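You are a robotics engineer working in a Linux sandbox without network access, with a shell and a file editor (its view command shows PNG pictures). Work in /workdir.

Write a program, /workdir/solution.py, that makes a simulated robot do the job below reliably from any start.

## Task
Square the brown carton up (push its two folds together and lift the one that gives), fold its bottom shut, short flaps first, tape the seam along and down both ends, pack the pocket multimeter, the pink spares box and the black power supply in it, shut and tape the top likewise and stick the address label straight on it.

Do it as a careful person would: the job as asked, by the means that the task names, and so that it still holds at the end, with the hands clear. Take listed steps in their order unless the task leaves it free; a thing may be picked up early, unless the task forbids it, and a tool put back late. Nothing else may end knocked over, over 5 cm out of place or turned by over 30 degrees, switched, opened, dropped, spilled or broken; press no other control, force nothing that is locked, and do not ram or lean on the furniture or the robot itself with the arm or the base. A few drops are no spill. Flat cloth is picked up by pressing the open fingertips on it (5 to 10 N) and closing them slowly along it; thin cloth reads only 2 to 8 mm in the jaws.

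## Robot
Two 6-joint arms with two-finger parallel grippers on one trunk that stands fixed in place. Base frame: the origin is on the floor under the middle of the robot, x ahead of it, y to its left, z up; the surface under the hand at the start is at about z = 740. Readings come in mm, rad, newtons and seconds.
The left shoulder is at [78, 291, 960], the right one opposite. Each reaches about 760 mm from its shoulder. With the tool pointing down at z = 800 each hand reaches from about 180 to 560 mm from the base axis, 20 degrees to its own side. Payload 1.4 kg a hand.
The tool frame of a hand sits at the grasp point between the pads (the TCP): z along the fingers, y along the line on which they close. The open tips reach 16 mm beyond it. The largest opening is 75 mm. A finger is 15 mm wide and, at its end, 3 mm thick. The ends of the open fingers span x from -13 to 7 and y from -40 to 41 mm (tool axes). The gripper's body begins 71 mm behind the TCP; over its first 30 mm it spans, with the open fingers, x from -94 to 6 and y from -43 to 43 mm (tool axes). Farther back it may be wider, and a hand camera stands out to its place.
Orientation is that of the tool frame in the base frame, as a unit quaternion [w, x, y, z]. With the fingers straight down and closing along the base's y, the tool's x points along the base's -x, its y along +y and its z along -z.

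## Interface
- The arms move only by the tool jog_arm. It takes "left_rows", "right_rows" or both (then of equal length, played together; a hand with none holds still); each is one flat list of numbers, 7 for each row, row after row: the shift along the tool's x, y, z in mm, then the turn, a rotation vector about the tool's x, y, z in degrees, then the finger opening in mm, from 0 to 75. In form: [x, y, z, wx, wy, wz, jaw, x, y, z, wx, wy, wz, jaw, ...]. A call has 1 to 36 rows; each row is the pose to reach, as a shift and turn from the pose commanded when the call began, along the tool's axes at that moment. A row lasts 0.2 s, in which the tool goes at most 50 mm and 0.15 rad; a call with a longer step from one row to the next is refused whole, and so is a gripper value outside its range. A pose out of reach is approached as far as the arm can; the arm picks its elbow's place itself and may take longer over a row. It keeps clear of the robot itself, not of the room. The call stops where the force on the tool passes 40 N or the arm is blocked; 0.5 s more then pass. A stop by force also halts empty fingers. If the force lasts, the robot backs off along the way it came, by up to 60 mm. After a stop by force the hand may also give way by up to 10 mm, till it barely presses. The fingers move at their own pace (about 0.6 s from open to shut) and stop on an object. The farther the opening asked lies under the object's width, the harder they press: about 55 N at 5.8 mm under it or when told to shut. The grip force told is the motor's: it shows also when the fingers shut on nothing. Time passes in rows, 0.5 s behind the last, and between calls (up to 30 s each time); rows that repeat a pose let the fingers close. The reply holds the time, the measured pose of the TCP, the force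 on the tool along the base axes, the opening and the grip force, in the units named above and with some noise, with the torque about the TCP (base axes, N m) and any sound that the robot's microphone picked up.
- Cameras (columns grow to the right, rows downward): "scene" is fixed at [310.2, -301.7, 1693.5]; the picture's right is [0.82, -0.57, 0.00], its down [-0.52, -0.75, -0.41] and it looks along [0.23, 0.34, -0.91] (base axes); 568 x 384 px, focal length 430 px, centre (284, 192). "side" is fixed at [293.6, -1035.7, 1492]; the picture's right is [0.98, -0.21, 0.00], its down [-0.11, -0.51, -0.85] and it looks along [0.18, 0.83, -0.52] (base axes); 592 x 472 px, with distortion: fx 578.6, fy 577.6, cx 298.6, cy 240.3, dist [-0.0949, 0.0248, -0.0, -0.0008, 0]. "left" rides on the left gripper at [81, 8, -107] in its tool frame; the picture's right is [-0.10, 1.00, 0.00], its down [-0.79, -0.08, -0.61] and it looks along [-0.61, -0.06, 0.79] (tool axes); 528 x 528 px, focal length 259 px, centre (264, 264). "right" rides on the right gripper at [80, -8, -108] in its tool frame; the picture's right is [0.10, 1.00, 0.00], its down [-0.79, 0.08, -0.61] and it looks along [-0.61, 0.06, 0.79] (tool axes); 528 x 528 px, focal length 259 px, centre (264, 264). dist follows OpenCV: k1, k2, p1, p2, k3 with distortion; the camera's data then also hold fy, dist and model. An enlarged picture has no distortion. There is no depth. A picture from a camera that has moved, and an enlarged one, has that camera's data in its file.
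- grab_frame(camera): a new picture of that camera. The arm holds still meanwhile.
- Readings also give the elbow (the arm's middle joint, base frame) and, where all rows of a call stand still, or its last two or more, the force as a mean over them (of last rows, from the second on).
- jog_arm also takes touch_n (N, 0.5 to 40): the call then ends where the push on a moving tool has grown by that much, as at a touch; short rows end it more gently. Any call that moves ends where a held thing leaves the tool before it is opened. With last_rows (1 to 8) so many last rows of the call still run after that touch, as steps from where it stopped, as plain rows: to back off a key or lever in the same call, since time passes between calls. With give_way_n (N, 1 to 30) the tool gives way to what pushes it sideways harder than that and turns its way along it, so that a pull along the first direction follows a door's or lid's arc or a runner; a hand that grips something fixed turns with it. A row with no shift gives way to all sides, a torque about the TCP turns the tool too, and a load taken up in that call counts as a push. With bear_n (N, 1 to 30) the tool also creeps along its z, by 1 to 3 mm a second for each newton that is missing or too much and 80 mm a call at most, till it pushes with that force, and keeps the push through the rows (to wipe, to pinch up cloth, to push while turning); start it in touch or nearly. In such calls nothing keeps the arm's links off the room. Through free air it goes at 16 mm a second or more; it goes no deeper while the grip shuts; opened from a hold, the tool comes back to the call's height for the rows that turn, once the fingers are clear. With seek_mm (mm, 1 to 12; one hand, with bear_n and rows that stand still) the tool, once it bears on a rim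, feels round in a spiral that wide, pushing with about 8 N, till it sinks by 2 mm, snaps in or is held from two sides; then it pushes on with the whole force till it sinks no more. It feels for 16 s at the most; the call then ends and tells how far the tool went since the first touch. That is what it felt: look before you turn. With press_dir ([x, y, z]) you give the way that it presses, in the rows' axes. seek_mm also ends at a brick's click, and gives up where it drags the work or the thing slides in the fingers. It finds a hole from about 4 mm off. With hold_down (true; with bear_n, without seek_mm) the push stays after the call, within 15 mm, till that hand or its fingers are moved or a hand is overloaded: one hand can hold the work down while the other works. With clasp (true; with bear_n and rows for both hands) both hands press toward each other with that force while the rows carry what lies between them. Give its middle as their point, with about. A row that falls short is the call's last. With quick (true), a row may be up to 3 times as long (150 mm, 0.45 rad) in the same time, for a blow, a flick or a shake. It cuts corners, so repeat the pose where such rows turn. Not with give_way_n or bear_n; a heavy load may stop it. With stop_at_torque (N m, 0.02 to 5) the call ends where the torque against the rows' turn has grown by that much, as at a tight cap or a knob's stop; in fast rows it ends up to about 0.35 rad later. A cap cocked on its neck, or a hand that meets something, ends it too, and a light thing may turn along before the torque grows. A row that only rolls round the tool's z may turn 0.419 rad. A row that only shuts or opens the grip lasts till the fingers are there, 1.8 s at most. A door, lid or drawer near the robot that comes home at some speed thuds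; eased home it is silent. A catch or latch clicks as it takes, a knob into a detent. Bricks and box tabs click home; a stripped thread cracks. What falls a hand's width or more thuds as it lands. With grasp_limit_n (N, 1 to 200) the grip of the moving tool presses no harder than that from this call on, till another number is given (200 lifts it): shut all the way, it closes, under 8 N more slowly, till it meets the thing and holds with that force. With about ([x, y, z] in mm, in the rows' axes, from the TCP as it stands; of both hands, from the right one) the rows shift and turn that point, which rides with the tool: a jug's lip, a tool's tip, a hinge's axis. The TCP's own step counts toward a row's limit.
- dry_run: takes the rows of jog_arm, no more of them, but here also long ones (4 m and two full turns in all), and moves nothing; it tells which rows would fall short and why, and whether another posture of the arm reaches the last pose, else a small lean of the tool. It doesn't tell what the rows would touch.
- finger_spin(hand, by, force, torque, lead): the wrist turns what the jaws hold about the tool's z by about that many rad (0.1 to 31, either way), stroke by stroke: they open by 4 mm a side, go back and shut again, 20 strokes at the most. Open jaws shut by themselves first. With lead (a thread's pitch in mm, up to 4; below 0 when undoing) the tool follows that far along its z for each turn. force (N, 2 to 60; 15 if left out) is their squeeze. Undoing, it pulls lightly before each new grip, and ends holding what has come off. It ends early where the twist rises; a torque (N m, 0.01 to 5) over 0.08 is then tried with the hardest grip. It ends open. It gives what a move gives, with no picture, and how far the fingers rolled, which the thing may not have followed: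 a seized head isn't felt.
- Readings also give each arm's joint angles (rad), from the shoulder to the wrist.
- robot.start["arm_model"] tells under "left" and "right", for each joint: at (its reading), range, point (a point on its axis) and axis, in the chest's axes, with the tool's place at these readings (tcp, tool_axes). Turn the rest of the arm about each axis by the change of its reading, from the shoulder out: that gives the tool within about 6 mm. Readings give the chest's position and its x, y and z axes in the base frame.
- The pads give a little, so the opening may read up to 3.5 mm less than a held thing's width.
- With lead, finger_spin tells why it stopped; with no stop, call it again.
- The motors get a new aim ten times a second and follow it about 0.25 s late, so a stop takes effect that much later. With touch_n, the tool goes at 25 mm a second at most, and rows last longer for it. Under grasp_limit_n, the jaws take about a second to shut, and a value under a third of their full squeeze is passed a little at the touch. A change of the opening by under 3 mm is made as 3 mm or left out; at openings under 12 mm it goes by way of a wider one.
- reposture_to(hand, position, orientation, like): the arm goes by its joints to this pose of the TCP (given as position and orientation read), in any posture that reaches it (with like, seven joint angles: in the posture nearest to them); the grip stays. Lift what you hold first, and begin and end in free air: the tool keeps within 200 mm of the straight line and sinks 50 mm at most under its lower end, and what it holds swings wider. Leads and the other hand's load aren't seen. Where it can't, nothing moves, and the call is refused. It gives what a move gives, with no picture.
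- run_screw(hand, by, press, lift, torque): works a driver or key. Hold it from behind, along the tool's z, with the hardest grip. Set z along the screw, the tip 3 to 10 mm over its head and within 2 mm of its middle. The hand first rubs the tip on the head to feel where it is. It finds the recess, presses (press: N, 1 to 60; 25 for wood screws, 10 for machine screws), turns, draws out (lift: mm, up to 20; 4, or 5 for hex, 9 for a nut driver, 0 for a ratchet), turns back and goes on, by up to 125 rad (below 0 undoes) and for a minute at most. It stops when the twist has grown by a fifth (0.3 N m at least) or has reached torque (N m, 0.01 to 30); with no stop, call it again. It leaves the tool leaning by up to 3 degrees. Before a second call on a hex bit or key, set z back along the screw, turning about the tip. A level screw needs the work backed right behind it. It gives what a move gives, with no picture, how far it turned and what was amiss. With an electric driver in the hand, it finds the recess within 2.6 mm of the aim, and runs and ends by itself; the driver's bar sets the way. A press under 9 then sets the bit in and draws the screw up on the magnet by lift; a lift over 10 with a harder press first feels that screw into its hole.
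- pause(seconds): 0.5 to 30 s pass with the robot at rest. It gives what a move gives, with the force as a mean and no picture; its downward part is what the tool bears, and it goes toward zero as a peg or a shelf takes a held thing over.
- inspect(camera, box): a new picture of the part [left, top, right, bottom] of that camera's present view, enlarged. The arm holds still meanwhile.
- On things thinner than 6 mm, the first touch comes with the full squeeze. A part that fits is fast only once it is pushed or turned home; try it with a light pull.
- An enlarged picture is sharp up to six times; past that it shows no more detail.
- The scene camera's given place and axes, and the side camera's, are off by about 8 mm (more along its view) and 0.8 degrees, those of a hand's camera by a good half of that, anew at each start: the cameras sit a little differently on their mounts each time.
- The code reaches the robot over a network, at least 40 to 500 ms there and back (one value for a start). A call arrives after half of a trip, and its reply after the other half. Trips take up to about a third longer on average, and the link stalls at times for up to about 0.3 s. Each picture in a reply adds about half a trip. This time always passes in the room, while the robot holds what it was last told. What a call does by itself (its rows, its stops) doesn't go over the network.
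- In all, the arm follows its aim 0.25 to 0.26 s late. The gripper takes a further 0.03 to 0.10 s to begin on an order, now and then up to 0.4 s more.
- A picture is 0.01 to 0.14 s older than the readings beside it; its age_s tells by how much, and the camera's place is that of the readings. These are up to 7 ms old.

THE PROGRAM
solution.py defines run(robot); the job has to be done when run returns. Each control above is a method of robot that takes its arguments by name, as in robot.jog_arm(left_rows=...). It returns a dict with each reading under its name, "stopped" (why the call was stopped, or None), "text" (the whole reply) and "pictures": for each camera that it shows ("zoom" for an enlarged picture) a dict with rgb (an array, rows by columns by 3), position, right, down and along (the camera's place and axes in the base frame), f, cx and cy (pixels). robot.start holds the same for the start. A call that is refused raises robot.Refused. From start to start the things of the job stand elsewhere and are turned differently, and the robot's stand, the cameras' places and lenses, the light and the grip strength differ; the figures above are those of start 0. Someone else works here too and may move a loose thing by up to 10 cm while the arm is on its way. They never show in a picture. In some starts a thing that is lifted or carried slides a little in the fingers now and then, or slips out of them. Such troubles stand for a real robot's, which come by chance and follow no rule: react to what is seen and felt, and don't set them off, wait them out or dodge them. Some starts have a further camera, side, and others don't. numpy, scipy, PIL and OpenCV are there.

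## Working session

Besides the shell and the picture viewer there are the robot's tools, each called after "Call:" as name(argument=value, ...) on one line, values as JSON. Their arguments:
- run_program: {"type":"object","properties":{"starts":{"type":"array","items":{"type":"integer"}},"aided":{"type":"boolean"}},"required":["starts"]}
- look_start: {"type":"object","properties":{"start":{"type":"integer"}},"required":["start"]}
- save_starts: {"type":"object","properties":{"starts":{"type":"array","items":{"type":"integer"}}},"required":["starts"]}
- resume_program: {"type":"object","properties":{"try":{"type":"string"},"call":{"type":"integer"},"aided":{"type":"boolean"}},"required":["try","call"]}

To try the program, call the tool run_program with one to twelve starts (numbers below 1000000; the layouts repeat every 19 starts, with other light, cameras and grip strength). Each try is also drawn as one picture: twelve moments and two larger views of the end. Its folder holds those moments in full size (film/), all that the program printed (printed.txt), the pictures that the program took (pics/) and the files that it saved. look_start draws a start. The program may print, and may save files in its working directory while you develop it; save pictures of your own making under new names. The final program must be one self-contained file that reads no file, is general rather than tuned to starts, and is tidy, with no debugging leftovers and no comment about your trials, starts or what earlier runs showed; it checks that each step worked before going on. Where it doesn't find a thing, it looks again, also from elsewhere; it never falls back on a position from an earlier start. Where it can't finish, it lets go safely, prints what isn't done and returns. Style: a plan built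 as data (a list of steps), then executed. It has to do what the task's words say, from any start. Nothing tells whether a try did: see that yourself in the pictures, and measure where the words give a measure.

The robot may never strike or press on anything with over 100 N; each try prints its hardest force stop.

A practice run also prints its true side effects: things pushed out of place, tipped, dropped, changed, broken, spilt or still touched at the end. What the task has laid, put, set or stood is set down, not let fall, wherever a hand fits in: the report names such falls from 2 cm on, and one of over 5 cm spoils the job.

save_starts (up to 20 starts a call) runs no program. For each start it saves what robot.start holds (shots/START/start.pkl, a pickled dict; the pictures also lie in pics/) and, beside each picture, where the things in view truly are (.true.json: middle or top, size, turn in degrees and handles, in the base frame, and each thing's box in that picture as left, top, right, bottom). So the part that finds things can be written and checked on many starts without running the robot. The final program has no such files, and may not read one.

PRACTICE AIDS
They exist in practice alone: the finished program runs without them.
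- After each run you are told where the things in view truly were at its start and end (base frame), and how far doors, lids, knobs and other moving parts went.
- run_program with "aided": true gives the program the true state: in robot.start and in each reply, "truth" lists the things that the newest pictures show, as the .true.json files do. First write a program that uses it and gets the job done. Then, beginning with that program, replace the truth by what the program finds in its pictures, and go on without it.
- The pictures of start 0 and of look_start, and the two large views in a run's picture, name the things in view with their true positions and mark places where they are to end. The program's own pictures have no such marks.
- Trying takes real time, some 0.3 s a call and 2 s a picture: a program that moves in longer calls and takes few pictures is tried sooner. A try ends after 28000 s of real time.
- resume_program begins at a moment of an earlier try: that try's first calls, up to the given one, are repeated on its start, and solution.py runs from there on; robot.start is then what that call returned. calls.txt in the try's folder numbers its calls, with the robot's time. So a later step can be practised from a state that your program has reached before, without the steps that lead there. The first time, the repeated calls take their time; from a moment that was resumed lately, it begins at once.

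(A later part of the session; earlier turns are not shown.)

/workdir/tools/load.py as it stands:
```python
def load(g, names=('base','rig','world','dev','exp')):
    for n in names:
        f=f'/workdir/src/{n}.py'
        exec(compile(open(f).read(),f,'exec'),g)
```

```bash
cd /workdir && cat solution.py && wc -l src/*.py
```

```text
import sys; sys.path.insert(0,'/workdir/tools')
from load import load; load(globals())
def run(robot):
    rig,S=begin(robot,'032','short'); true_world(rig); l,r=rig.left,rig.right
    box=stood().bent(left=90,right=90); rig.world['carton']=box.boxes(); u,t=box.pose.R[:,0],box.pose.R[:,1]
    A=(10,25,45,65,80,92)
    K=dict(zip((-2,-1)+A,track(rig,box,{'left':'far','right':'near'},[(0,40,0),(0,12,0)]+[(a,3,5*min(1,a/55)) for a in A],48,25,55)))
    L('apart',[round(apart(rig.left.balls(k['left']),rig.right.balls(k['right']))) for k in K.values()])
    for s in SIDES: rig.travel(s,K[-2][s],0)
    rig.go(*[K[a] for a in (-1,10,25,45)],speed=60); line(rig,'45')
    rig.go(*[K[a] for a in (65,80,92)],speed=60); line(rig,'92'); rig.pause(30); line(rig,'held'); rig.pause(30);  snap(rig,'long','scene',box.at(),200)
    rig.go(*[free(K[a]) for a in (80,65,45)],{s:K[45][s]+UP*15 for s in SIDES},speed=80); line(rig,'off')
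    a=TR['brown carton back bottom flap']['now']; box=stood().bent(left=90,right=90,near=a,far=a); rig.world['carton']=box.boxes(); u,t=box.pose.R[:,0],box.pose.R[:,1]
    mark(rig,'long',box=box)
    take_gun(rig)
    R=frame(u*sin(45)-UP*cos(45),x=-u); hold=Pose(box.at(-75,0,CARD+2),R)
    rig.travel('left',hold+UP*65,36); rig.go({'left':hold+UP*30},{'left':hold,'left_push':-UP*12},speed=50); line(rig,'hold',['left'])
    box=stood().bent(left=90,right=90,near=90,far=90); rig.world['carton']=box.boxes()
    g=roller_at(box.at(113.5+12+25,0,-50),-u,8); L('reach',r.reach(g),r.room(g))
    rig.travel('right',g); line(rig,'by'); L(TR['blue tape gun']); snap(rig,'by','side',box.at(),200); snap(rig,'by','scene',box.at(),200)
    mark(rig,'by',box=box)
  106 src/base.py
   40 src/cam.py
  108 src/dev.py
   28 src/exp.py
  287 src/rig.py
   95 src/world.py
  664 total
```

```bash
cd /workdir && cat src/base.py src/rig.py
```

```text
import functools
import itertools
import math
import numpy as np
import cv2
from scipy.optimize import least_squares
from scipy.spatial.distance import cdist
from scipy.spatial.transform import Rotation

TABLE = 740.0
UP = np.array([0.0, 0.0, 1.0])
SIDES = ("left", "right")


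def vec(*a):
    return np.array(a, float)


def norm(v):
    return math.sqrt(np.dot(v, v))


def unit(v):
    return np.asarray(v, float) / norm(v)


def cross(a, b):
    return vec(a[1] * b[2] - a[2] * b[1], a[2] * b[0] - a[0] * b[2], a[0] * b[1] - a[1] * b[0])


def cos(deg):
    return math.cos(math.radians(deg))


def sin(deg):
    return math.sin(math.radians(deg))


def rot(axis, deg):
    return Rotation.from_rotvec(unit(axis) * math.radians(deg)).as_matrix()


def rotvec(R):
    return Rotation.from_matrix(R).as_rotvec()


def from_rotvec(w):
    return Rotation.from_rotvec(w).as_matrix()


def from_quat(q):
    return Rotation.from_quat([q[1], q[2], q[3], q[0]]).as_matrix()


def to_quat(R):
    x, y, z, w = Rotation.from_matrix(R).as_quat()
    return [float(w), float(x), float(y), float(z)]


def frame(z, x=None, y=None):
    """Tool axes with the fingers along z and its x (or y) as near as can be to the given one."""
    z = unit(z)
    if x is None:
        x = cross(y, z)
    x = unit(np.asarray(x, float) - z * np.dot(x, z))
    return np.column_stack([x, cross(z, x), z])


def heading(deg):
    a = math.radians(deg)
    return vec(math.cos(a), math.sin(a), 0)


def bearing(v):
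    return math.degrees(math.atan2(v[1], v[0]))


def wrap(deg, period=360.0):
    return (deg + period / 2) % period - period / 2


UPPER, FORE, FORE_BEND, WRIST, HAND, CRANK = 264.0, 252.2, 0.2402, 73.7, 166.6, 43.5
LIMITS = np.array([[-2.58, 3.01], [-1.535, 2.059], [0.035, 3.054], [-1.535, 1.535], [0.035, 3.106], [-2.059, 2.059]])


def joints_for(side, p, R):
    """Joint angles (elbow up) for a tool pose, and their least distance from a limit (below 0: out of reach)."""
    s = 1.0 if side == "left" else -1.0
    w = p - R[:, 2] * HAND - R[:, 0] * CRANK - vec(60, 300 * s, 960)
    phi = math.atan2(w[1], w[0])
    r, n = vec(math.cos(phi), math.sin(phi), 0), vec(-math.sin(phi), math.cos(phi), 0)
    z = R[:, 2]
    pitch = math.atan2(z @ r, z[2]) % (2 * math.pi)
    link = r * math.sin(pitch) + UP * math.cos(pitch)
    yaw = math.asin(max(-1.0, min(1.0, z @ n)))
    a, b = w @ r - 20 - WRIST * math.sin(pitch), w[2] - WRIST * math.cos(pitch)
    d = math.hypot(a, b)
    c = (d * d - UPPER ** 2 - FORE ** 2) / (2 * UPPER * FORE)
    bend = math.acos(max(-1.0, min(1.0, c)))
    j2 = math.atan2(a, b) - math.atan2(FORE * math.sin(bend), UPPER + FORE * math.cos(bend))
    j3 = bend + FORE_BEND
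    x0 = cross(n, link)
    roll = math.atan2(cross(x0, R[:, 0]) @ z, x0 @ R[:, 0])
    q = vec(-s * phi, j2, j3, pitch - j2 - j3, math.pi / 2 + s * yaw, -s * roll)
    room = min(np.min(q - LIMITS[:, 0]), np.min(LIMITS[:, 1] - q), (UPPER + FORE - d) / 60.0)
    return q, room
class Trouble(Exception):
    """A step did not work out."""


class Pose:
    def __init__(self, p, R=np.eye(3)):
        self.p, self.R = np.array(p, float), np.array(R, float)

    def __matmul__(self, other):
        if isinstance(other, Pose):
            return Pose(self.p + self.R @ other.p, self.R @ other.R)
        return np.asarray(other, float) @ self.R.T + self.p

    def __add__(self, shift):
        return Pose(self.p + shift, self.R)

    def __sub__(self, shift):
        return Pose(self.p - shift, self.R)

    def inv(self):
        return Pose(-self.R.T @ self.p, self.R.T)

    def toward(self, other, t):
        return Pose(self.p + (other.p - self.p) * t, self.R @ from_rotvec(rotvec(self.R.T @ other.R) * t))

    def turned(self, axis, deg, about=None):
        about = self.p if about is None else about
        Q = rot(axis, deg)
        return Pose(about + Q @ (self.p - about), Q @ self.R)

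    def gap(self, other):
        """Distance (mm) and angle (degrees) to another pose."""
        return norm(other.p - self.p), math.degrees(norm(rotvec(self.R.T @ other.R)))


TIP = Pose((3, 0, 16))
SPRINGS = vec(330, 280, 250, 11.5, 14, 10)
SWEEP = vec(500, 500, 400, 260, 200, 120)


def pose_for(side, q):
    """The pose of the TCP at these joint angles."""
    s = 1.0 if side == "left" else -1.0
    r, n = heading(math.degrees(-s * q[0])), heading(math.degrees(-s * q[0]) + 90)
    fore, pitch, yaw = q[1] + q[2] - FORE_BEND, q[1] + q[2] + q[3], s * (q[4] - math.pi / 2)
    link = r * math.sin(pitch) + UP * math.cos(pitch)
    w = (vec(60, 300 * s, 960) + r * (20 + UPPER * math.sin(q[1]) + FORE * math.sin(fore))
         + UP * (UPPER * math.cos(q[1]) + FORE * math.cos(fore)) + link * WRIST)
    z = link * math.cos(yaw) + n * math.sin(yaw)
    x0 = cross(n, link)
    x = x0 * math.cos(q[5]) - s * cross(z, x0) * math.sin(q[5])
    return Pose(w + z * HAND + x * CRANK, np.column_stack([x, cross(z, x), z]))


def joints(side, pose, tool=TIP):
    tcp = pose @ tool.inv()
    return joints_for(side, tcp.p, tcp.R)[0]


def reach(side, pose, tool=TIP):
    tcp = pose @ tool.inv()
    return joints_for(side, tcp.p, tcp.R)[1]


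def jacobian(side, q, tool=TIP):
    """Shift (m) and turn (rad) of the working point for a radian of each joint."""
    at, columns = pose_for(side, q) @ tool, []
    for k in range(6):
        near = pose_for(side, q + np.eye(6)[k] * 1e-4) @ tool
        D = near.R @ at.R.T
        columns.append(vec(*(near.p - at.p) / 1000, D[2, 1], D[0, 2], D[1, 0]) / 1e-4)
    return np.column_stack(columns)


def by_joints(side, a, b, tool=TIP, n=8):
    """Poses from a to b along a straight line in the joints."""
    qa, qb = joints(side, a, tool), joints(side, b, tool)
    return [pose_for(side, qa + (qb - qa) * k / n) @ tool for k in range(1, n)] + [b]


class Hand:
    """One arm: its working point (tool), where that is to be (goal) and what it is to exert there (push)."""

    def __init__(self, side, rig):
        self.side, self.rig = side, rig
        self.tool, self.load, self.carried = TIP, None, None
        self.aim = self.tcp
        self.goal, self.push, self.bias = self.pose, np.zeros(3), np.zeros(6)
        self.jaw = float(np.clip(self.width, 0, 75))

    @property
    def tcp(self):
        return Pose(self.rig.now[self.side + "_position"], from_quat(self.rig.now[self.side + "_orientation"]))

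    @property
    def pose(self):
        return self.tcp @ self.tool

    @property
    def width(self):
        return self.rig.now[self.side + "_grip_width"]

    @property
    def force(self):
        return np.array(self.rig.now[self.side + "_force"])

    @property
    def miss(self):
        return self.pose.p - self.goal.p

    def use(self, tool, load=None):
        """Work with another point of the hand; load is the weight (N) it carries and its place from that point."""
        self.goal = self.goal @ self.tool.inv() @ tool
        self.tool, self.load, self.bias = tool, load, np.zeros(6)

    def reach(self, pose):
        return reach(self.side, pose, self.tool)

    def balls(self, pose=None, jaw=None):
        return arm_balls(self.side, (pose or self.goal) @ self.tool.inv(), self.jaw if jaw is None else jaw, self.carried)

    def room(self, pose, jaw=None, but=(), alone=False):
        """How far the arm would be from the things around it and, unless alone, from the other arm."""
        balls = self.balls(pose, jaw)
        room = clearance(balls, [b for name, boxes in self.rig.world.items() if name not in but for b in boxes])
        other = self.rig.right if self is self.rig.left else self.rig.left
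        return room if alone else min(room, apart(balls, other.balls()) - 10)

    def ease(self, pose, jaw=None, axes=np.eye(3), near=None, **things):
        """Turn a pose about its working point no more than it takes to be in reach and clear of things."""
        boxes = [b for group in {**self.rig.world, **things}.values() for b in group]
        turned = lambda w: Pose(pose.p, pose.R @ from_rotvec(w @ axes))

        def lacks(w):
            balls = self.balls(turned(w), jaw)
            need = np.minimum(0.16 * np.linalg.norm(balls[:, :3] - pose.p, axis=1) - 4, 15) + balls[:, 3]
            room = np.min([b.distance(balls[:, :3]) for b in boxes], axis=0)
            return np.concatenate([w * 8, [100 * max(0.0, 0.17 - self.reach(turned(w)))], np.maximum(need - room, 0)])

        first = np.zeros(len(axes)) if near is None else axes @ rotvec(pose.R.T @ near.R)
        return turned(least_squares(lacks, first, x_scale=0.1, max_nfev=25, ftol=1e-3).x)

    def command(self, goal, push):
        """The TCP pose to ask for, so that the springy joints leave the working point at goal."""
        wrench = vec(*push, 0, 0, 0)
        if self.load:
            lift = UP * self.load[0]
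            wrench = wrench + vec(*lift, *cross(goal.R @ self.load[1] / 1000, lift))
        if not wrench.any() and not self.bias.any():
            return goal @ self.tool.inv()
        q = joints(self.side, goal, self.tool)
        return pose_for(self.side, q + self.bias + jacobian(self.side, q, self.tool).T @ wrench / SPRINGS)

    def felt(self):
        """The force and torque that the joints' springs exert at the working point, less the load."""
        q = joints(self.side, self.pose, self.tool)
        twist = SPRINGS * (joints(self.side, self.aim @ self.tool, self.tool) - q)
        wrench = np.linalg.solve(jacobian(self.side, q, self.tool).T, twist)
        if self.load:
            lift = UP * self.load[0]
            wrench -= vec(*lift, *cross(self.pose.R @ self.load[1] / 1000, lift))
        return wrench

    def trim(self, *held, gain=0.9):
        """Correct for what the hand missed its goal by, except along the directions in which something holds it."""
        for n in held:
            self.goal = self.goal + n * (n @ self.miss)
        q = joints(self.side, self.goal, self.tool)
        J = jacobian(self.side, q, self.tool)
        slip = vec(*-self.miss / 1000, *rotvec(self.goal.R @ self.pose.R.T))
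        free = np.eye(6) - sum(np.outer(vec(*n, 0, 0, 0), vec(*n, 0, 0, 0)) for n in held)
        give = free @ (J / SPRINGS) @ J.T @ free
        self.bias = self.bias + gain * J.T @ np.linalg.solve(give + np.eye(6) * 1e-5, free @ slip) / SPRINGS


class Rig:
    """The robot, moved by poses in the base frame."""

    def __init__(self, robot):
        self.robot, self.now = robot, robot.start
        self.left, self.right = Hand("left", self), Hand("right", self)
        self.hands = {"left": self.left, "right": self.right}
        self.world = {"table": [TABLE_TOP], "stand": [STAND]}

    def go(self, *keys, speed=200.0, turn=40.0, rest=2, **options):
        """Move through keys ({side: pose, side_push: force, side_jaw: opening}); returns why it stopped, or None."""
        hands = [h for s, h in self.hands.items() if any(k.startswith(s) for key in keys for k in key)]
        rows = {h.side: [] for h in hands}
        last = {h.side: h.aim for h in hands}
        for key in keys:
            ends = {h.side: (key.get(h.side, h.goal), key.get(h.side + "_push", h.push)) for h in hands}
            gaps = [h.goal.gap(ends[h.side][0]) for h in hands]
            parts = max([1] + [math.ceil(max(d / 120, a / 25)) for d, a in gaps])
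            for k in range(1, parts + 1):
                aims = {h.side: h.command(h.goal.toward(ends[h.side][0], k / parts),
                                          h.push + (ends[h.side][1] - h.push) * k / parts) for h in hands}
                step, swing = min(48.0, key.get("speed", speed) * 0.2), min(8.2, key.get("turn", turn) * 0.2)
                n = max([key.get("rows", 1)] + [math.ceil(max(d / step, a / swing) - 1e-6)
                                                for d, a in (last[s].gap(aims[s]) for s in aims)])
                for h in hands:
                    jaw = key.get(h.side + "_jaw", h.jaw)
                    rows[h.side] += [(last[h.side].toward(aims[h.side], (i + 1) / n), jaw) for i in range(n)]
                last = aims
            for h in hands:
                h.goal, h.push = ends[h.side]
                h.jaw = key.get(h.side + "_jaw", h.jaw)
        return self.play({s: r + r[-1:] * rest for s, r in rows.items()}, **options)

    def play(self, rows, **options):
        for first in range(0, max(len(r) for r in rows.values()), 36):
            args = {}
            for s, r in rows.items():
                back, flat = self.hands[s].aim.inv(), []
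                for pose, jaw in r[first:first + 36]:
                    step = back @ pose
                    flat += [*step.p, *np.degrees(rotvec(step.R)), np.clip(jaw, 0, 75)]
                args[s + "_rows"] = [round(float(x), 4) for x in flat]
            self.now = self.robot.jog_arm(**args, **options)
            why = self.now["stopped"] or ("out of reach" if "out of reach" in self.now["text"] else None)
            for s, r in rows.items():
                hand = self.hands[s]
                hand.aim = hand.tcp if why else r[first:first + 36][-1][0]
                if why:
                    hand.goal, hand.push, hand.bias = hand.pose, np.zeros(3), np.zeros(6)
            if why:
                return why
        return None

    def way(self, side, goal, jaw):
        """Poses that lead the hand to goal through free air: trees grown in the joints from both ends, then straightened."""
        hand, dice = self.hands[side], np.random.default_rng(0)
        jaw = max(jaw, hand.jaw)
        ends = [joints(side, p, hand.tool) for p in (hand.goal, goal)]
        rooms = [hand.room(p, jaw) - 2 for p in (hand.goal, goal)]
        pose = lambda q: pose_for(side, q) @ hand.tool
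        length = lambda a, b: np.linalg.norm((a - b) * SWEEP, axis=-1)
        steps = lambda a, b: np.linspace(a, b, 2 + int(length(a, b) / 18))[1:]

        def free(q):
            return hand.room(pose(q), jaw) >= min([22.0] + [r + 0.08 * length(q, e) for r, e in zip(rooms, ends)])

        def grow(tree, to):
            route = min(tree, key=lambda route: length(route[-1], to))
            for q in itertools.takewhile(free, steps(route[-1], to)):
                route = route + [q]
                tree.append(route)
            return route

        trees = [[[q]] for q in ends]
        routes = [grow(trees[0], ends[1]), [ends[1]]]
        for k in itertools.count():
            if length(routes[0][-1], routes[1][-1]) < 1e-6:
                break
            if k > 1500:
                raise Trouble(f"no free way for the {side} hand")
            q = ends[0] + (ends[1] - ends[0]) * dice.uniform() + dice.normal(0, 0.25 + min(k, 300) / 600, 6)
            routes[k % 2] = grow(trees[k % 2], np.clip(q, LIMITS[:, 0] + 0.25, LIMITS[:, 1] - 0.15))
            routes[1 - k % 2] = grow(trees[1 - k % 2], routes[k % 2][-1])
        route = routes[0] + routes[1][-2::-1]
        for _ in range(40 if k else 0):
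            i, j = sorted(dice.integers(0, len(route), 2))
            if j > i + 2 and all(free(q) for q in steps(route[i], route[j])):
                route[i + 1:j + 1] = list(steps(route[i], route[j]))
        return [pose(q) for q in route[2:-1:2]] + [goal]

    def travel(self, side, goal, jaw=None, speed=230.0, **options):
        """Move one hand through free air."""
        hand = self.hands[side]
        jaw = hand.jaw if jaw is None else jaw
        hand.bias = np.zeros(6)
        keys = [{side: p, side + "_push": np.zeros(3), side + "_jaw": jaw} for p in self.way(side, goal, jaw)]
        why = self.go(*keys, speed=speed, **options)
        if why:
            raise Trouble(f"the {side} hand was stopped on its way: {why}")

    def sync(self, side, goal):
        """Go to a pose in free air by the joints, which also makes the commanded pose known exactly."""
        hand = self.hands[side]
        hand.goal, hand.push, hand.bias = goal, np.zeros(3), np.zeros(6)
        hand.aim = hand.command(goal, hand.push)
        self.now = self.robot.reposture_to(hand=side, position=hand.aim.p.tolist(), orientation=to_quat(hand.aim.R))

    def grip(self, side, opening, **options):
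        return self.go({side + "_jaw": opening}, rest=1, **options)

    def pause(self, seconds=0.5):
        self.now = self.robot.pause(seconds=seconds)
```

```bash
cd /workdir && cat src/world.py src/dev.py src/exp.py src/cam.py tools/load.py tools/fake.py tools/show.sh
```

```text
class Box:
    def __init__(self, pose, size):
        self.pose, self.half = pose, np.array(size, float) / 2

    def distance(self, points):
        q = np.abs((points - self.pose.p) @ self.pose.R) - self.half
        return np.linalg.norm(np.maximum(q, 0), axis=-1) + np.minimum(q.max(-1), 0)


def block(pose, x, y, z):
    """A box given by its spans along the axes of a pose."""
    spans = np.array([x, y, z], float)
    return Box(pose @ Pose(spans.mean(1)), np.abs(spans[:, 1] - spans[:, 0]))


def level(p, yaw):
    return Pose(p, rot(UP, yaw))


def string_of_balls(a, b, radius, step=None, n=None):
    n = n or max(1, math.ceil(norm(np.subtract(b, a)) / (step or radius)))
    return np.column_stack([np.linspace(a, b, n + 1), np.full(n + 1, radius)])


@functools.lru_cache(None)
def hand_balls(side, jaw):
    """The hand as balls (x, y, z, radius) in the TCP's axes."""
    eye = (86, 8 if side == "left" else -8, -114)
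    parts = [string_of_balls((-43, 0, -120), (-43, 0, -165), 34), string_of_balls((-10, 0, -135), eye, 8, 16), [(*eye, 19)]]
    for s in (-1, 1):
        for f in np.linspace(0, 1, 8):
            for y in (jaw / 2 + 1.5, jaw / 2 + 1.5 + 20 * f):
                parts.append(string_of_balls((6, s * y, 15 - 86 * f), (-7 - 86 * f, s * y, 15 - 86 * f), 1.5, 16))
        for y in (15, 42):
            parts.append(string_of_balls((-8, s * y, -86), (-80, s * y, -86), 15))
    return np.vstack(parts)


def arm_balls(side, tcp, jaw, carried=None):
    """Hand, wrist and arm as balls in the base frame."""
    balls = hand_balls(side, round(jaw / 5) * 5)
    if carried is not None:
        balls = np.vstack([balls, carried])
    q = joints_for(side, tcp.p, tcp.R)[0]
    r = heading(math.degrees(q[0]) * (-1 if side == "left" else 1))
    along = lambda pitch: r * math.sin(pitch) + UP * math.cos(pitch)
    elbow = vec(60, 300 if side == "left" else -300, 960) + r * 20 + along(q[1]) * UPPER
    knuckle = tcp @ vec(-CRANK, 0, -HAND)
    wrist = knuckle - along(q[1] + q[2] + q[3]) * WRIST
    return np.vstack([np.column_stack([tcp @ balls[:, :3], balls[:, 3]]),
                      string_of_balls(knuckle, wrist, 46, n=2), string_of_balls(wrist, elbow, 44, n=6)])


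def clearance(balls, boxes):
    return min((np.min(b.distance(balls[:, :3]) - balls[:, 3]) for b in boxes), default=500.0)


def apart(balls, others):
    return np.min(cdist(balls[:, :3], others[:, :3]) - balls[:, 3:] - others[:, 3])


TABLE_TOP = block(Pose((0, 0, 0)), (-500, 1500), (-1500, 1500), (0, TABLE))
STAND = block(Pose((0, 0, 0)), (-300, 150), (-450, 450), (0, 885))

LONG, WIDE, HIGH, FLAP, CARD = 220.0, 150.0, 96.0, 76.0, 3.5


class Carton:
    """The carton on end. Its pose lies on the table under its middle, x to the right; rim is the height of the upper creases."""
    PLACES = {"left": (-1, 0), "right": (1, 0), "near": (0, -1), "far": (0, 1)}

    def __init__(self, pose, rim, **folded):
        self.pose, self.rim = pose, rim
        self.folded = {**dict.fromkeys(self.PLACES, 0.0), **folded}

    def bent(self, **folded):
        return Carton(self.pose, self.rim, **{**self.folded, **folded})

    def at(self, x=0.0, y=0.0, z=0.0):
        return self.pose @ vec(x, y, self.rim + z)

    def flap(self, name, angle=None):
        """A flap's pose: in the middle of its crease, y outward from its face, z toward its free edge."""
        x, y = self.PLACES[name]
        out = self.pose.R @ vec(x, y, 0)
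        upright = Pose(self.at(x * LONG / 2, y * WIDE / 2, -CARD * abs(x)), frame(UP, y=out))
        return upright.turned(cross(out, UP), self.folded[name] if angle is None else angle)

    def boxes(self):
        parts = []
        for name, (x, _) in self.PLACES.items():
            half = (WIDE if x else LONG) / 2
            parts += [block(self.flap(name), (-half + 3, half - 3), (0, CARD), (0, FLAP)),
                      block(self.flap(name, 0), (-half, half), (0, CARD), (-self.rim, 0))]
        return parts
# development helpers (never part of the final program)
import json, pickle, os, time, sys
from PIL import Image
np.set_printoptions(precision=1, suppress=True, linewidth=200)
_log = open('log.txt', 'a')
def L(*a):
    print(*a, file=_log); _log.flush()
_n = [0]
def savepic(pic, name, rig=None, truth=None):
    Image.fromarray(pic['rgb']).save(name + '.png')
    d = {k: v for k, v in pic.items() if k != 'rgb'}
    if rig is not None:
        d['now'] = {k: v for k, v in rig.now.items() if k not in ('pictures', 'truth', 'text')}
    d['truth'] = truth
    pickle.dump(d, open(name + '.pkl', 'wb'))
def proj(pic, P):
    d = np.asarray(P, float) - pic['position']
    z = d @ np.asarray(pic['along'])
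    return np.stack([pic['cx'] + pic['f'] * (d @ np.asarray(pic['right'])) / z, pic['cy'] + pic['f'] * (d @ np.asarray(pic['down'])) / z], -1)
FIX = {}; TR = {}
def fixed_cam(rig, cam):
    if cam not in FIX:
        FIX[cam] = rig.robot.start.get('pictures', {}).get(cam) or rig.robot.grab_frame(camera=cam)['pictures'][cam]
    return FIX[cam]
def snap(rig, name, cam='side', at=None, size=250):
    if at is None:
        r = rig.robot.grab_frame(camera=cam); pic = r['pictures'][cam]
    else:
        base = fixed_cam(rig, cam) if cam in ('side', 'scene') else rig.robot.grab_frame(camera=cam)['pictures'][cam]
        u = proj(base, at); H, W = base['rgb'].shape[:2]
        s = base['f'] * size / np.linalg.norm(np.asarray(at) - base['position'])
        sy = s * H / W
        u = [min(max(u[0], s), W - s), min(max(u[1], sy), H - sy)]
        box = [max(0, u[0] - s), max(0, u[1] - sy), min(W, u[0] + s), min(H, u[1] + sy)]
        r = rig.robot.inspect(camera=cam, box=[int(round(b)) for b in box]); pic = r['pictures']['zoom']
    _n[0] += 1
    savepic(pic, f'p{_n[0]:02d}_{name}_{cam}', rig, list(TR.values()))
    return pic
CALLS = []
class Counted:
    def __init__(self, robot, n=0):
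        self._r, self.n = robot, n
        self.start, self.Refused = robot.start, robot.Refused
    def __getattr__(self, name):
        f = getattr(self._r, name)
        def call(**k):
            self.n += 1
            r = f(**k)
            for x in (r.get('truth') or []): TR[x['name']] = x
            if r.get('stopped') or 'out of reach' in r.get('text', ''): L('   !! call', self.n, r.get('stopped'), [l for l in r['text'].splitlines() if 'reach' in l][:1])
            if r.get('sound'): L('   sound', self.n, r['sound'])
            return r
        return call
def pk(o):
    return ('P', o.p, o.R) if isinstance(o, Pose) else {k: pk(v) for k, v in o.items()} if isinstance(o, dict) else [pk(v) for v in o] if isinstance(o, list) else ('O', type(o).__name__, pk({k: v for k, v in o.__dict__.items() if k not in ('rig', 'robot')})) if type(o).__name__ in globals() and hasattr(o, '__dict__') and not isinstance(o, np.ndarray) else o
def unpk(o):
    if isinstance(o, tuple) and len(o) == 3 and isinstance(o[0], str) and o[0] == 'P': return Pose(o[1], o[2])
    if isinstance(o, tuple) and len(o) == 3 and isinstance(o[0], str) and o[0] == 'O':
        x = globals()[o[1]].__new__(globals()[o[1]]); x.__dict__.update(unpk(o[2])); return x
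    return {k: unpk(v) for k, v in o.items()} if isinstance(o, dict) else [unpk(v) for v in o] if isinstance(o, list) else o
def mark(rig, name, **state):
    pickle.dump(dict(n=rig.robot.n, hands=pk(rig.hands), now={k: v for k, v in rig.now.items() if k != 'pictures'}, tr=TR, fix=FIX, state=pk(state)), open(f'mark_{name}.pkl', 'wb'))
    L(f'MARK {name} call {rig.robot.n}')
def begin(robot, run=None, name=None):
    if run is None:
        rig = Rig(Counted(robot)); TR.update({x['name']: x for x in robot.start.get('truth') or []})
        for c in ('side', 'scene'):
            if c in robot.start['pictures']: FIX[c] = robot.start['pictures'][c]
        return rig, {}
    import glob
    m = pickle.load(open(glob.glob(f'/workdir/runs/{run}*/mark_{name}.pkl')[0], 'rb'))
    rig = Rig.__new__(Rig); rig.robot = Counted(robot, m['n']); rig.now = m['now']
    rig.hands = unpk(m['hands']); rig.left, rig.right = rig.hands['left'], rig.hands['right']
    for h in rig.hands.values(): h.rig = rig; h.carried = getattr(h, 'carried', None)
    rig.world = {'table': [TABLE_TOP], 'stand': [STAND]}
    TR.update(m['tr']); FIX.update(m['fix'])
    return rig, unpk(m['state'])
def flaps():
    return ' '.join(f"{''.join(w[0] if w not in ('bottom','back') else ('B' if w=='bottom' else 'k') for w in n.split()[2:4])}={x['now']:.0f}" for n,x in sorted(TR.items()) if 'now' in x and abs(x['now'])>0.6 and 'back wall' not in n and 'right wall' not in n)
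def line(rig, tag, sides=SIDES):
    c = TR.get('brown carton', {})
    for s in sides:
        h = rig.hands[s]; CALLS.append((s, h.aim.p, h.aim.R, h.tcp.p, h.tcp.R, rig.now.get(s + '_mean force', rig.now[s + '_force']), rig.now[s + '_wrist_torque']))
    pickle.dump(CALLS, open('springs.pkl', 'wb'))
    L(tag, *(f"""{s[0]} m{rig.hands[s].miss} F{np.array(rig.now.get(s+"_mean force",rig.now[s+"_force"]))}""" for s in sides), flaps(), 'C', *(c.get(k) for k in ('centre', 'yaw', 'tilt')))
def carton_truth():
    ci=TR['brown carton inside']; u=heading(ci['yaw']); t=heading(ci['yaw']+90)
    c=vec(*ci['top'])+t*42; c[2]=TABLE
    return c,u,t
def radial(side,P):
    d=P-vec(60,300 if side=='left' else -300,0); d[2]=0; return unit(d)
def easy(side,P,room=0.35):
    r=radial(side,P)
    for lean in range(0,70,5):
        g=Pose(P,frame(r*sin(lean)-UP*cos(lean),x=-r))
        if min(reach(side,g),reach(side,g+UP*100))>room: break
    return g
ROLLER=vec(105,-61,0)
def gun_grip(alpha,flip,gx=-85,gz=0):
    return Pose((gx,-25,gz),frame((sin(alpha),0,-cos(alpha)),x=vec(cos(alpha),0,sin(alpha))*flip))
def roller_at(P,m,nu):
    a=cross(UP,m); x=rot(a,-nu)@(-UP)
    return Pose(P,np.column_stack([x,cross(a,x),a]))

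def true_world(rig):
    for n in ('pocket multimeter','pink spares box','black power supply','label feeder','address label'):
        x=TR.get(n)
        if x: rig.world[n]=[Box(level(x['centre'],x['yaw']),x['size'])]
def stood():
    a,b=(vec(*TR[f'brown carton {s} wall']['centre']) for s in SIDES); c=(a+b)/2
    return Carton(level((c[0],c[1],TABLE),bearing(b-a)),c[2]+48-TABLE)
def track(rig,box,flaps,stages,lean,shift,r):
    keys=[]
    for a,off,F in stages:
        key={}
        for side,name in flaps.items():
            n=box.pose.R[:,0]*(1 if side=='left' else -1); face=box.flap(name,a); le=min(lean,168-a)
            want=Pose(face@vec(0,CARD+off,r)-n*shift,frame(n*sin(le)-UP*cos(le),x=-n))
            key[side]=rig.hands[side].ease(want,0,near=keys[-1][side] if keys else None,carton=box.bent(**dict.fromkeys(flaps.values(),a)).boxes())
            key[side+'_push']=-face.R[:,1]*F
        keys.append(key)
    return keys
free=lambda k:{**k,'left_push':UP*0,'right_push':UP*0}
GRIP=gun_grip(10,1,-88,-4)
def gun_balls():
    ring=[(28*cos(a),28*sin(a),0,27) for a in range(0,360,45)]
    B=np.vstack([ring,string_of_balls((-175,-25,0),(-60,-25,0),16),string_of_balls((105,-61,-20),(105,-61,16),12),string_of_balls((88,-38,-22),(88,-38,20),7),string_of_balls((-55,-40,-27),(95,-60,-27),5,15)])
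    return B
def gun_boxes(g): return [block(g,(-55,55),(-55,55),(-30,26)),block(g,(-186,-55),(-37,-13),(-30,16)),block(g,(50,118),(-74,-25),(-30,26))]
def true_gun():
    x=TR['blue tape gun']; return level(x['centre'],x['yaw'])@Pose((33,10,1))
def take_gun(rig):
    r=rig.right; g=true_gun(); rig.world['gun']=gun_boxes(g); r.use(Pose((0,0,0))); at=g@GRIP
    rig.travel('right',at-at.R[:,2]*70,60); rig.go({'right':at},speed=80); rig.grip('right',0,grasp_limit_n=200); rig.pause(0.5); L('width',r.width)
    del rig.world['gun']; B=gun_balls(); r.carried=np.column_stack([GRIP.inv()@B[:,:3],B[:,3]])
    r.use(GRIP.inv()@Pose(ROLLER),(4.0,vec(-105,50,-5))); rig.go({'right':r.goal+UP*60},speed=80); line(rig,'lifted',['right'])
class View:
    """A picture with its camera: pose.R has the picture's right, down and along as columns."""

    def __init__(self, pic, pose=None):
        self.rgb = pic["rgb"]
        self.f, self.fy = pic["f"], pic.get("fy", pic["f"])
        self.centre = vec(pic["cx"], pic["cy"]) - 0.5
        self.dist = np.asarray(pic.get("dist", np.zeros(5)), float)
        axes = np.column_stack([pic["right"], pic["down"], pic["along"]])
        self.told = Pose(pic["position"], Rotation.from_matrix(axes).as_matrix())
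        self.pose = pose or self.told
        self.size = vec(self.rgb.shape[1], self.rgb.shape[0])
        self.soft = cv2.GaussianBlur(self.rgb.astype(np.float32), (0, 0), 0.7)

    def project(self, points, pose=None):
        pose = pose or self.pose
        q = (np.asarray(points, float) - pose.p) @ pose.R
        xy = q[..., :2] / np.maximum(q[..., 2:], 1.0)
        r2 = np.minimum(np.sum(xy * xy, -1, keepdims=True), 1.5)
        return xy * (1 + self.dist[0] * r2 + self.dist[1] * r2 * r2) * vec(self.f, self.fy) + self.centre

    def rays(self, uv):
        xy = seen = (np.asarray(uv, float) - self.centre) / vec(self.f, self.fy)
        for _ in range(4):
            r2 = np.sum(xy * xy, -1, keepdims=True)
            xy = seen / (1 + self.dist[0] * r2 + self.dist[1] * r2 * r2)
        return np.concatenate([xy, np.ones_like(xy[..., :1])], -1) @ self.pose.R.T

    def on_level(self, uv, z):
        d = self.rays(uv)
        return self.pose.p + d * ((z - self.pose.p[2]) / np.minimum(d[..., 2], -1e-3))[..., None]

    def inside(self, uv, margin=2):
        return np.all((uv >= margin) & (uv <= self.size - 1 - margin), -1)

    def sample(self, uv, image=None):
        uv = np.asarray(uv, np.float32)
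        grid = uv.reshape(-1, uv.shape[-2] if uv.ndim > 1 else 1, 2)
        out = cv2.remap(self.soft if image is None else image, grid[..., 0], grid[..., 1], cv2.INTER_LINEAR, borderMode=cv2.BORDER_REPLICATE)
        return out.reshape(uv.shape[:-1] + out.shape[2:])
def load(g, names=('base','rig','world','dev','exp')):
    for n in names:
        f=f'/workdir/src/{n}.py'
        exec(compile(open(f).read(),f,'exec'),g)
# dry run of solution.py on an ideal robot: catches slips and unreachable rows
import sys,os,runpy,pickle,shutil,json,glob
import numpy as np
shutil.rmtree('/tmp/fake',ignore_errors=True); os.makedirs('/tmp/fake'); os.chdir('/tmp/fake')
g=runpy.run_path('/workdir/solution.py'); G=g['run'].__globals__
n=int(sys.argv[1]) if len(sys.argv)>1 else 10
class Fake:
    class Refused(Exception): pass
    def __init__(s):
        s.start=pickle.load(open(f'/workdir/shots/{n}/start.pkl','rb')); s.now=dict(s.start); s.k=0
        s.start['truth']=[x for c in('scene','side') for x in json.load(open(f'/workdir/shots/{n}/pics/000_{c}.true.json'))['things']]
    def rig(s):
        f=sys._getframe()
        while f:
            for v in f.f_locals.values():
                if type(v).__name__=='Rig': return v
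            f=f.f_back
    def put(s,side,p,jaw=None):
        s.now[side+'_position']=p.p.tolist(); s.now[side+'_orientation']=G['to_quat'](p.R)
        if jaw is not None: s.now[side+'_grip_width']=jaw
    def out(s): return {**s.now,'stopped':None,'text':'','pictures':{**s.start['pictures'],'zoom':s.start['pictures']['scene']},'truth':[]}
    def jog_arm(s,**k):
        rig=s.rig(); s.k+=1; s.now={**rig.now}
        for side in ('left','right'):
            if side+'_rows' in k:
                h=rig.hands[side]; R=np.reshape(k[side+'_rows'],(-1,7)); P=[h.aim@G['Pose'](r[:3],G['from_rotvec'](np.radians(r[3:6]))) for r in R]
                room=[G['joints_for'](side,p.p,p.R) for p in P]; i=int(np.argmin([r[1] for r in room]))
                if room[i][1]<0.03: print('LOW ROOM',side,'call',s.k,'row',i,round(room[i][1],2),P[i].p,np.degrees(room[i][0]),[f.f_lineno for f in [sys._getframe(j) for j in range(3,6)]])
                s.put(side,h.goal@h.tool.inv(),R[-1,6])
        return s.out()
    def reposture_to(s,hand,position,orientation,**k):
        s.now={**s.rig().now}; s.put(hand,G['Pose'](position,G['from_quat'](orientation))); return s.out()
    def __getattr__(s,name):
        def f(**k): s.now={**s.rig().now}; return s.out()
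        return f
g['run'](Fake()); print('fake ok')
#!/bin/bash
# show.sh [cols] [scale] [glob]: print the last run's log and tile its pictures
cd /workdir; d=$(ls -d runs/* | tail -1); echo $d; cut -c1-${W:-230} $d/log.txt; grep -A12 Traceback $d/printed.txt | tail -8
ls $d/${3:-p[0-9]*}.png >/dev/null 2>&1 && python3 tools/mont.py v/a.png ${1:-4} ${2:-0.7} $d/${3:-p[0-9]*}.png
```

Call:
resume_program(try="032_start10", call=67, aided=true)

```text
start 10: the program ran to its end; ended at 276 s after 19 calls; force stops 0; side effects: ship carton left bottom is still touched; ship gun is still touched; ship carton back bottom is still touched; ship carton front bottom is still touched; picture: runs/033_start10/film.png
truly, at the start (base frame, mm): brown carton middle [430.0, -145.0, 742.0], turned -79.0 degrees; pocket multimeter middle [382.0, 202.0, 754.0], turned -12.0 degrees; brown carton inside top [389.0, -154.0, 818.0], turned -79.0 degrees; pink spares box middle [331.0, 70.0, 754.0], turned -5.0 degrees; black power supply middle [424.0, 75.0, 755.0], turned 140.0 degrees; address label middle [557.0, 225.0, 815.0], turned -106.0 degrees; brown carton left bottom flap middle [343.0, -127.0, 748.0], turned to 0.0 degrees (shut 90.0, open 0.0); brown carton front bottom flap middle [346.0, -162.0, 742.0], turned to 0.0 degrees (shut 90.0, open 0.0); brown carton left wall middle [423.0, -111.0, 748.0], turned to 2.0 degrees (shut 90.0, open 0.0); brown carton left top flap middle [504.0, -95.0, 748.0], turned to 0.0 degrees (shut 90.0, open 0.0); brown carton front top flap middle [515.0, -129.0, 742.0], turned to 0.0 degrees (shut 90.0, open 0.0); brown carton back bottom flap middle [374.0, -309.0, 751.0], turned to 0.0 degrees (shut 90.0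, open 0.0); brown carton back wall middle [459.0, -293.0, 751.0], turned to 178.0 degrees (shut 90.0, open 0.0); label feeder middle [582.0, 218.0, 777.0], turned -106.0 degrees; brown carton right bottom flap middle [385.0, -343.0, 744.0], turned to -0.0 degrees (shut 90.0, open 0.0); brown carton right wall middle [466.0, -327.0, 744.0], turned to 2.0 degrees (shut 90.0, open 0.0)
truly, at the end (base frame, mm): brown carton middle [359.0, -87.0, 864.0], turned -77.0 degrees; pocket multimeter middle [382.0, 202.0, 754.0], turned -12.0 degrees; brown carton inside top [434.0, -70.0, 906.0], turned -77.0 degrees; pink spares box middle [330.0, 73.0, 754.0], turned -4.0 degrees; address label middle [557.0, 225.0, 815.0], turned -106.0 degrees; brown carton left bottom flap middle [416.0, 8.0, 886.0], turned to 125.8 degrees (shut 90.0, open 0.0); brown carton left wall middle [410.0, 38.0, 864.0], turned to 89.0 degrees (shut 90.0, open 0.0); blue tape gun middle [572.0, -266.0, 999.0], turned 76.0 degrees; brown carton front bottom flap middle [364.0, -86.0, 950.0], turned to 8.2 degrees (shut 90.0, open 0.0); brown carton back bottom flap middle [485.0, -61.0, 941.0], turned to 40.9 degrees (shut 90.0, open 0.0); brown carton back wall middle [509.0, -55.0, 864.0], turned to 91.0 degrees (shut 90.0, open 0.0); brown carton right bottom flap middle [451.0, -143.0, 910.0], turned to 87.1 degrees (shut 90.0, open 0.0); brown carton front top flap middle [358.0, -87.0, 778.0], turned to -1.3 degrees (shut 90.0, open 0.0); brown carton back top flap middle [508.0, -56.0, 778.0], turned to 2.0 degrees (shut 90.0, open 0.0); brown carton right wall middle [459.0, -180.0, 864.0], turned to 89.0 degrees (shut 90.0, open 0.0); brown carton right top flap middle [459.0, -180.0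, 782.0], turned to -0.0 degrees (shut 90.0, open 0.0)
truly, parts that move: brown carton left bottom flap turns from 90 (shut) to 0 (open) degrees: 0 at the start, 0 to 167.9 on the way, 125.8 at the end; brown carton front bottom flap turns from 90 (shut) to 0 (open) degrees: 0 at the start, -1.6 to 21.4 on the way, 8.2 at the end; brown carton left wall turns from 90 (shut) to 0 (open) degrees: 2 at the start, 2 to 89.8 on the way, 89 at the end; brown carton left top flap turns from 90 (shut) to 0 (open) degrees: 0 at the start, 0 to 1.4 on the way, 1.4 at the end; brown carton front top flap turns from 90 (shut) to 0 (open) degrees: 0 at the start, -6.4 to 1.1 on the way, -1.3 at the end; brown carton back bottom flap turns from 90 (shut) to 0 (open) degrees: 0 at the start, -1.1 to 45.4 on the way, 40.9 at the end; brown carton back wall turns from 90 (shut) to 0 (open) degrees: 178 at the start, 90.2 to 178 on the way, 91 at the end; brown carton right bottom flap turns from 90 (shut) to 0 (open) degrees: -0 at the start, -0 to 153.4 on the way, 87.1 at the end
```

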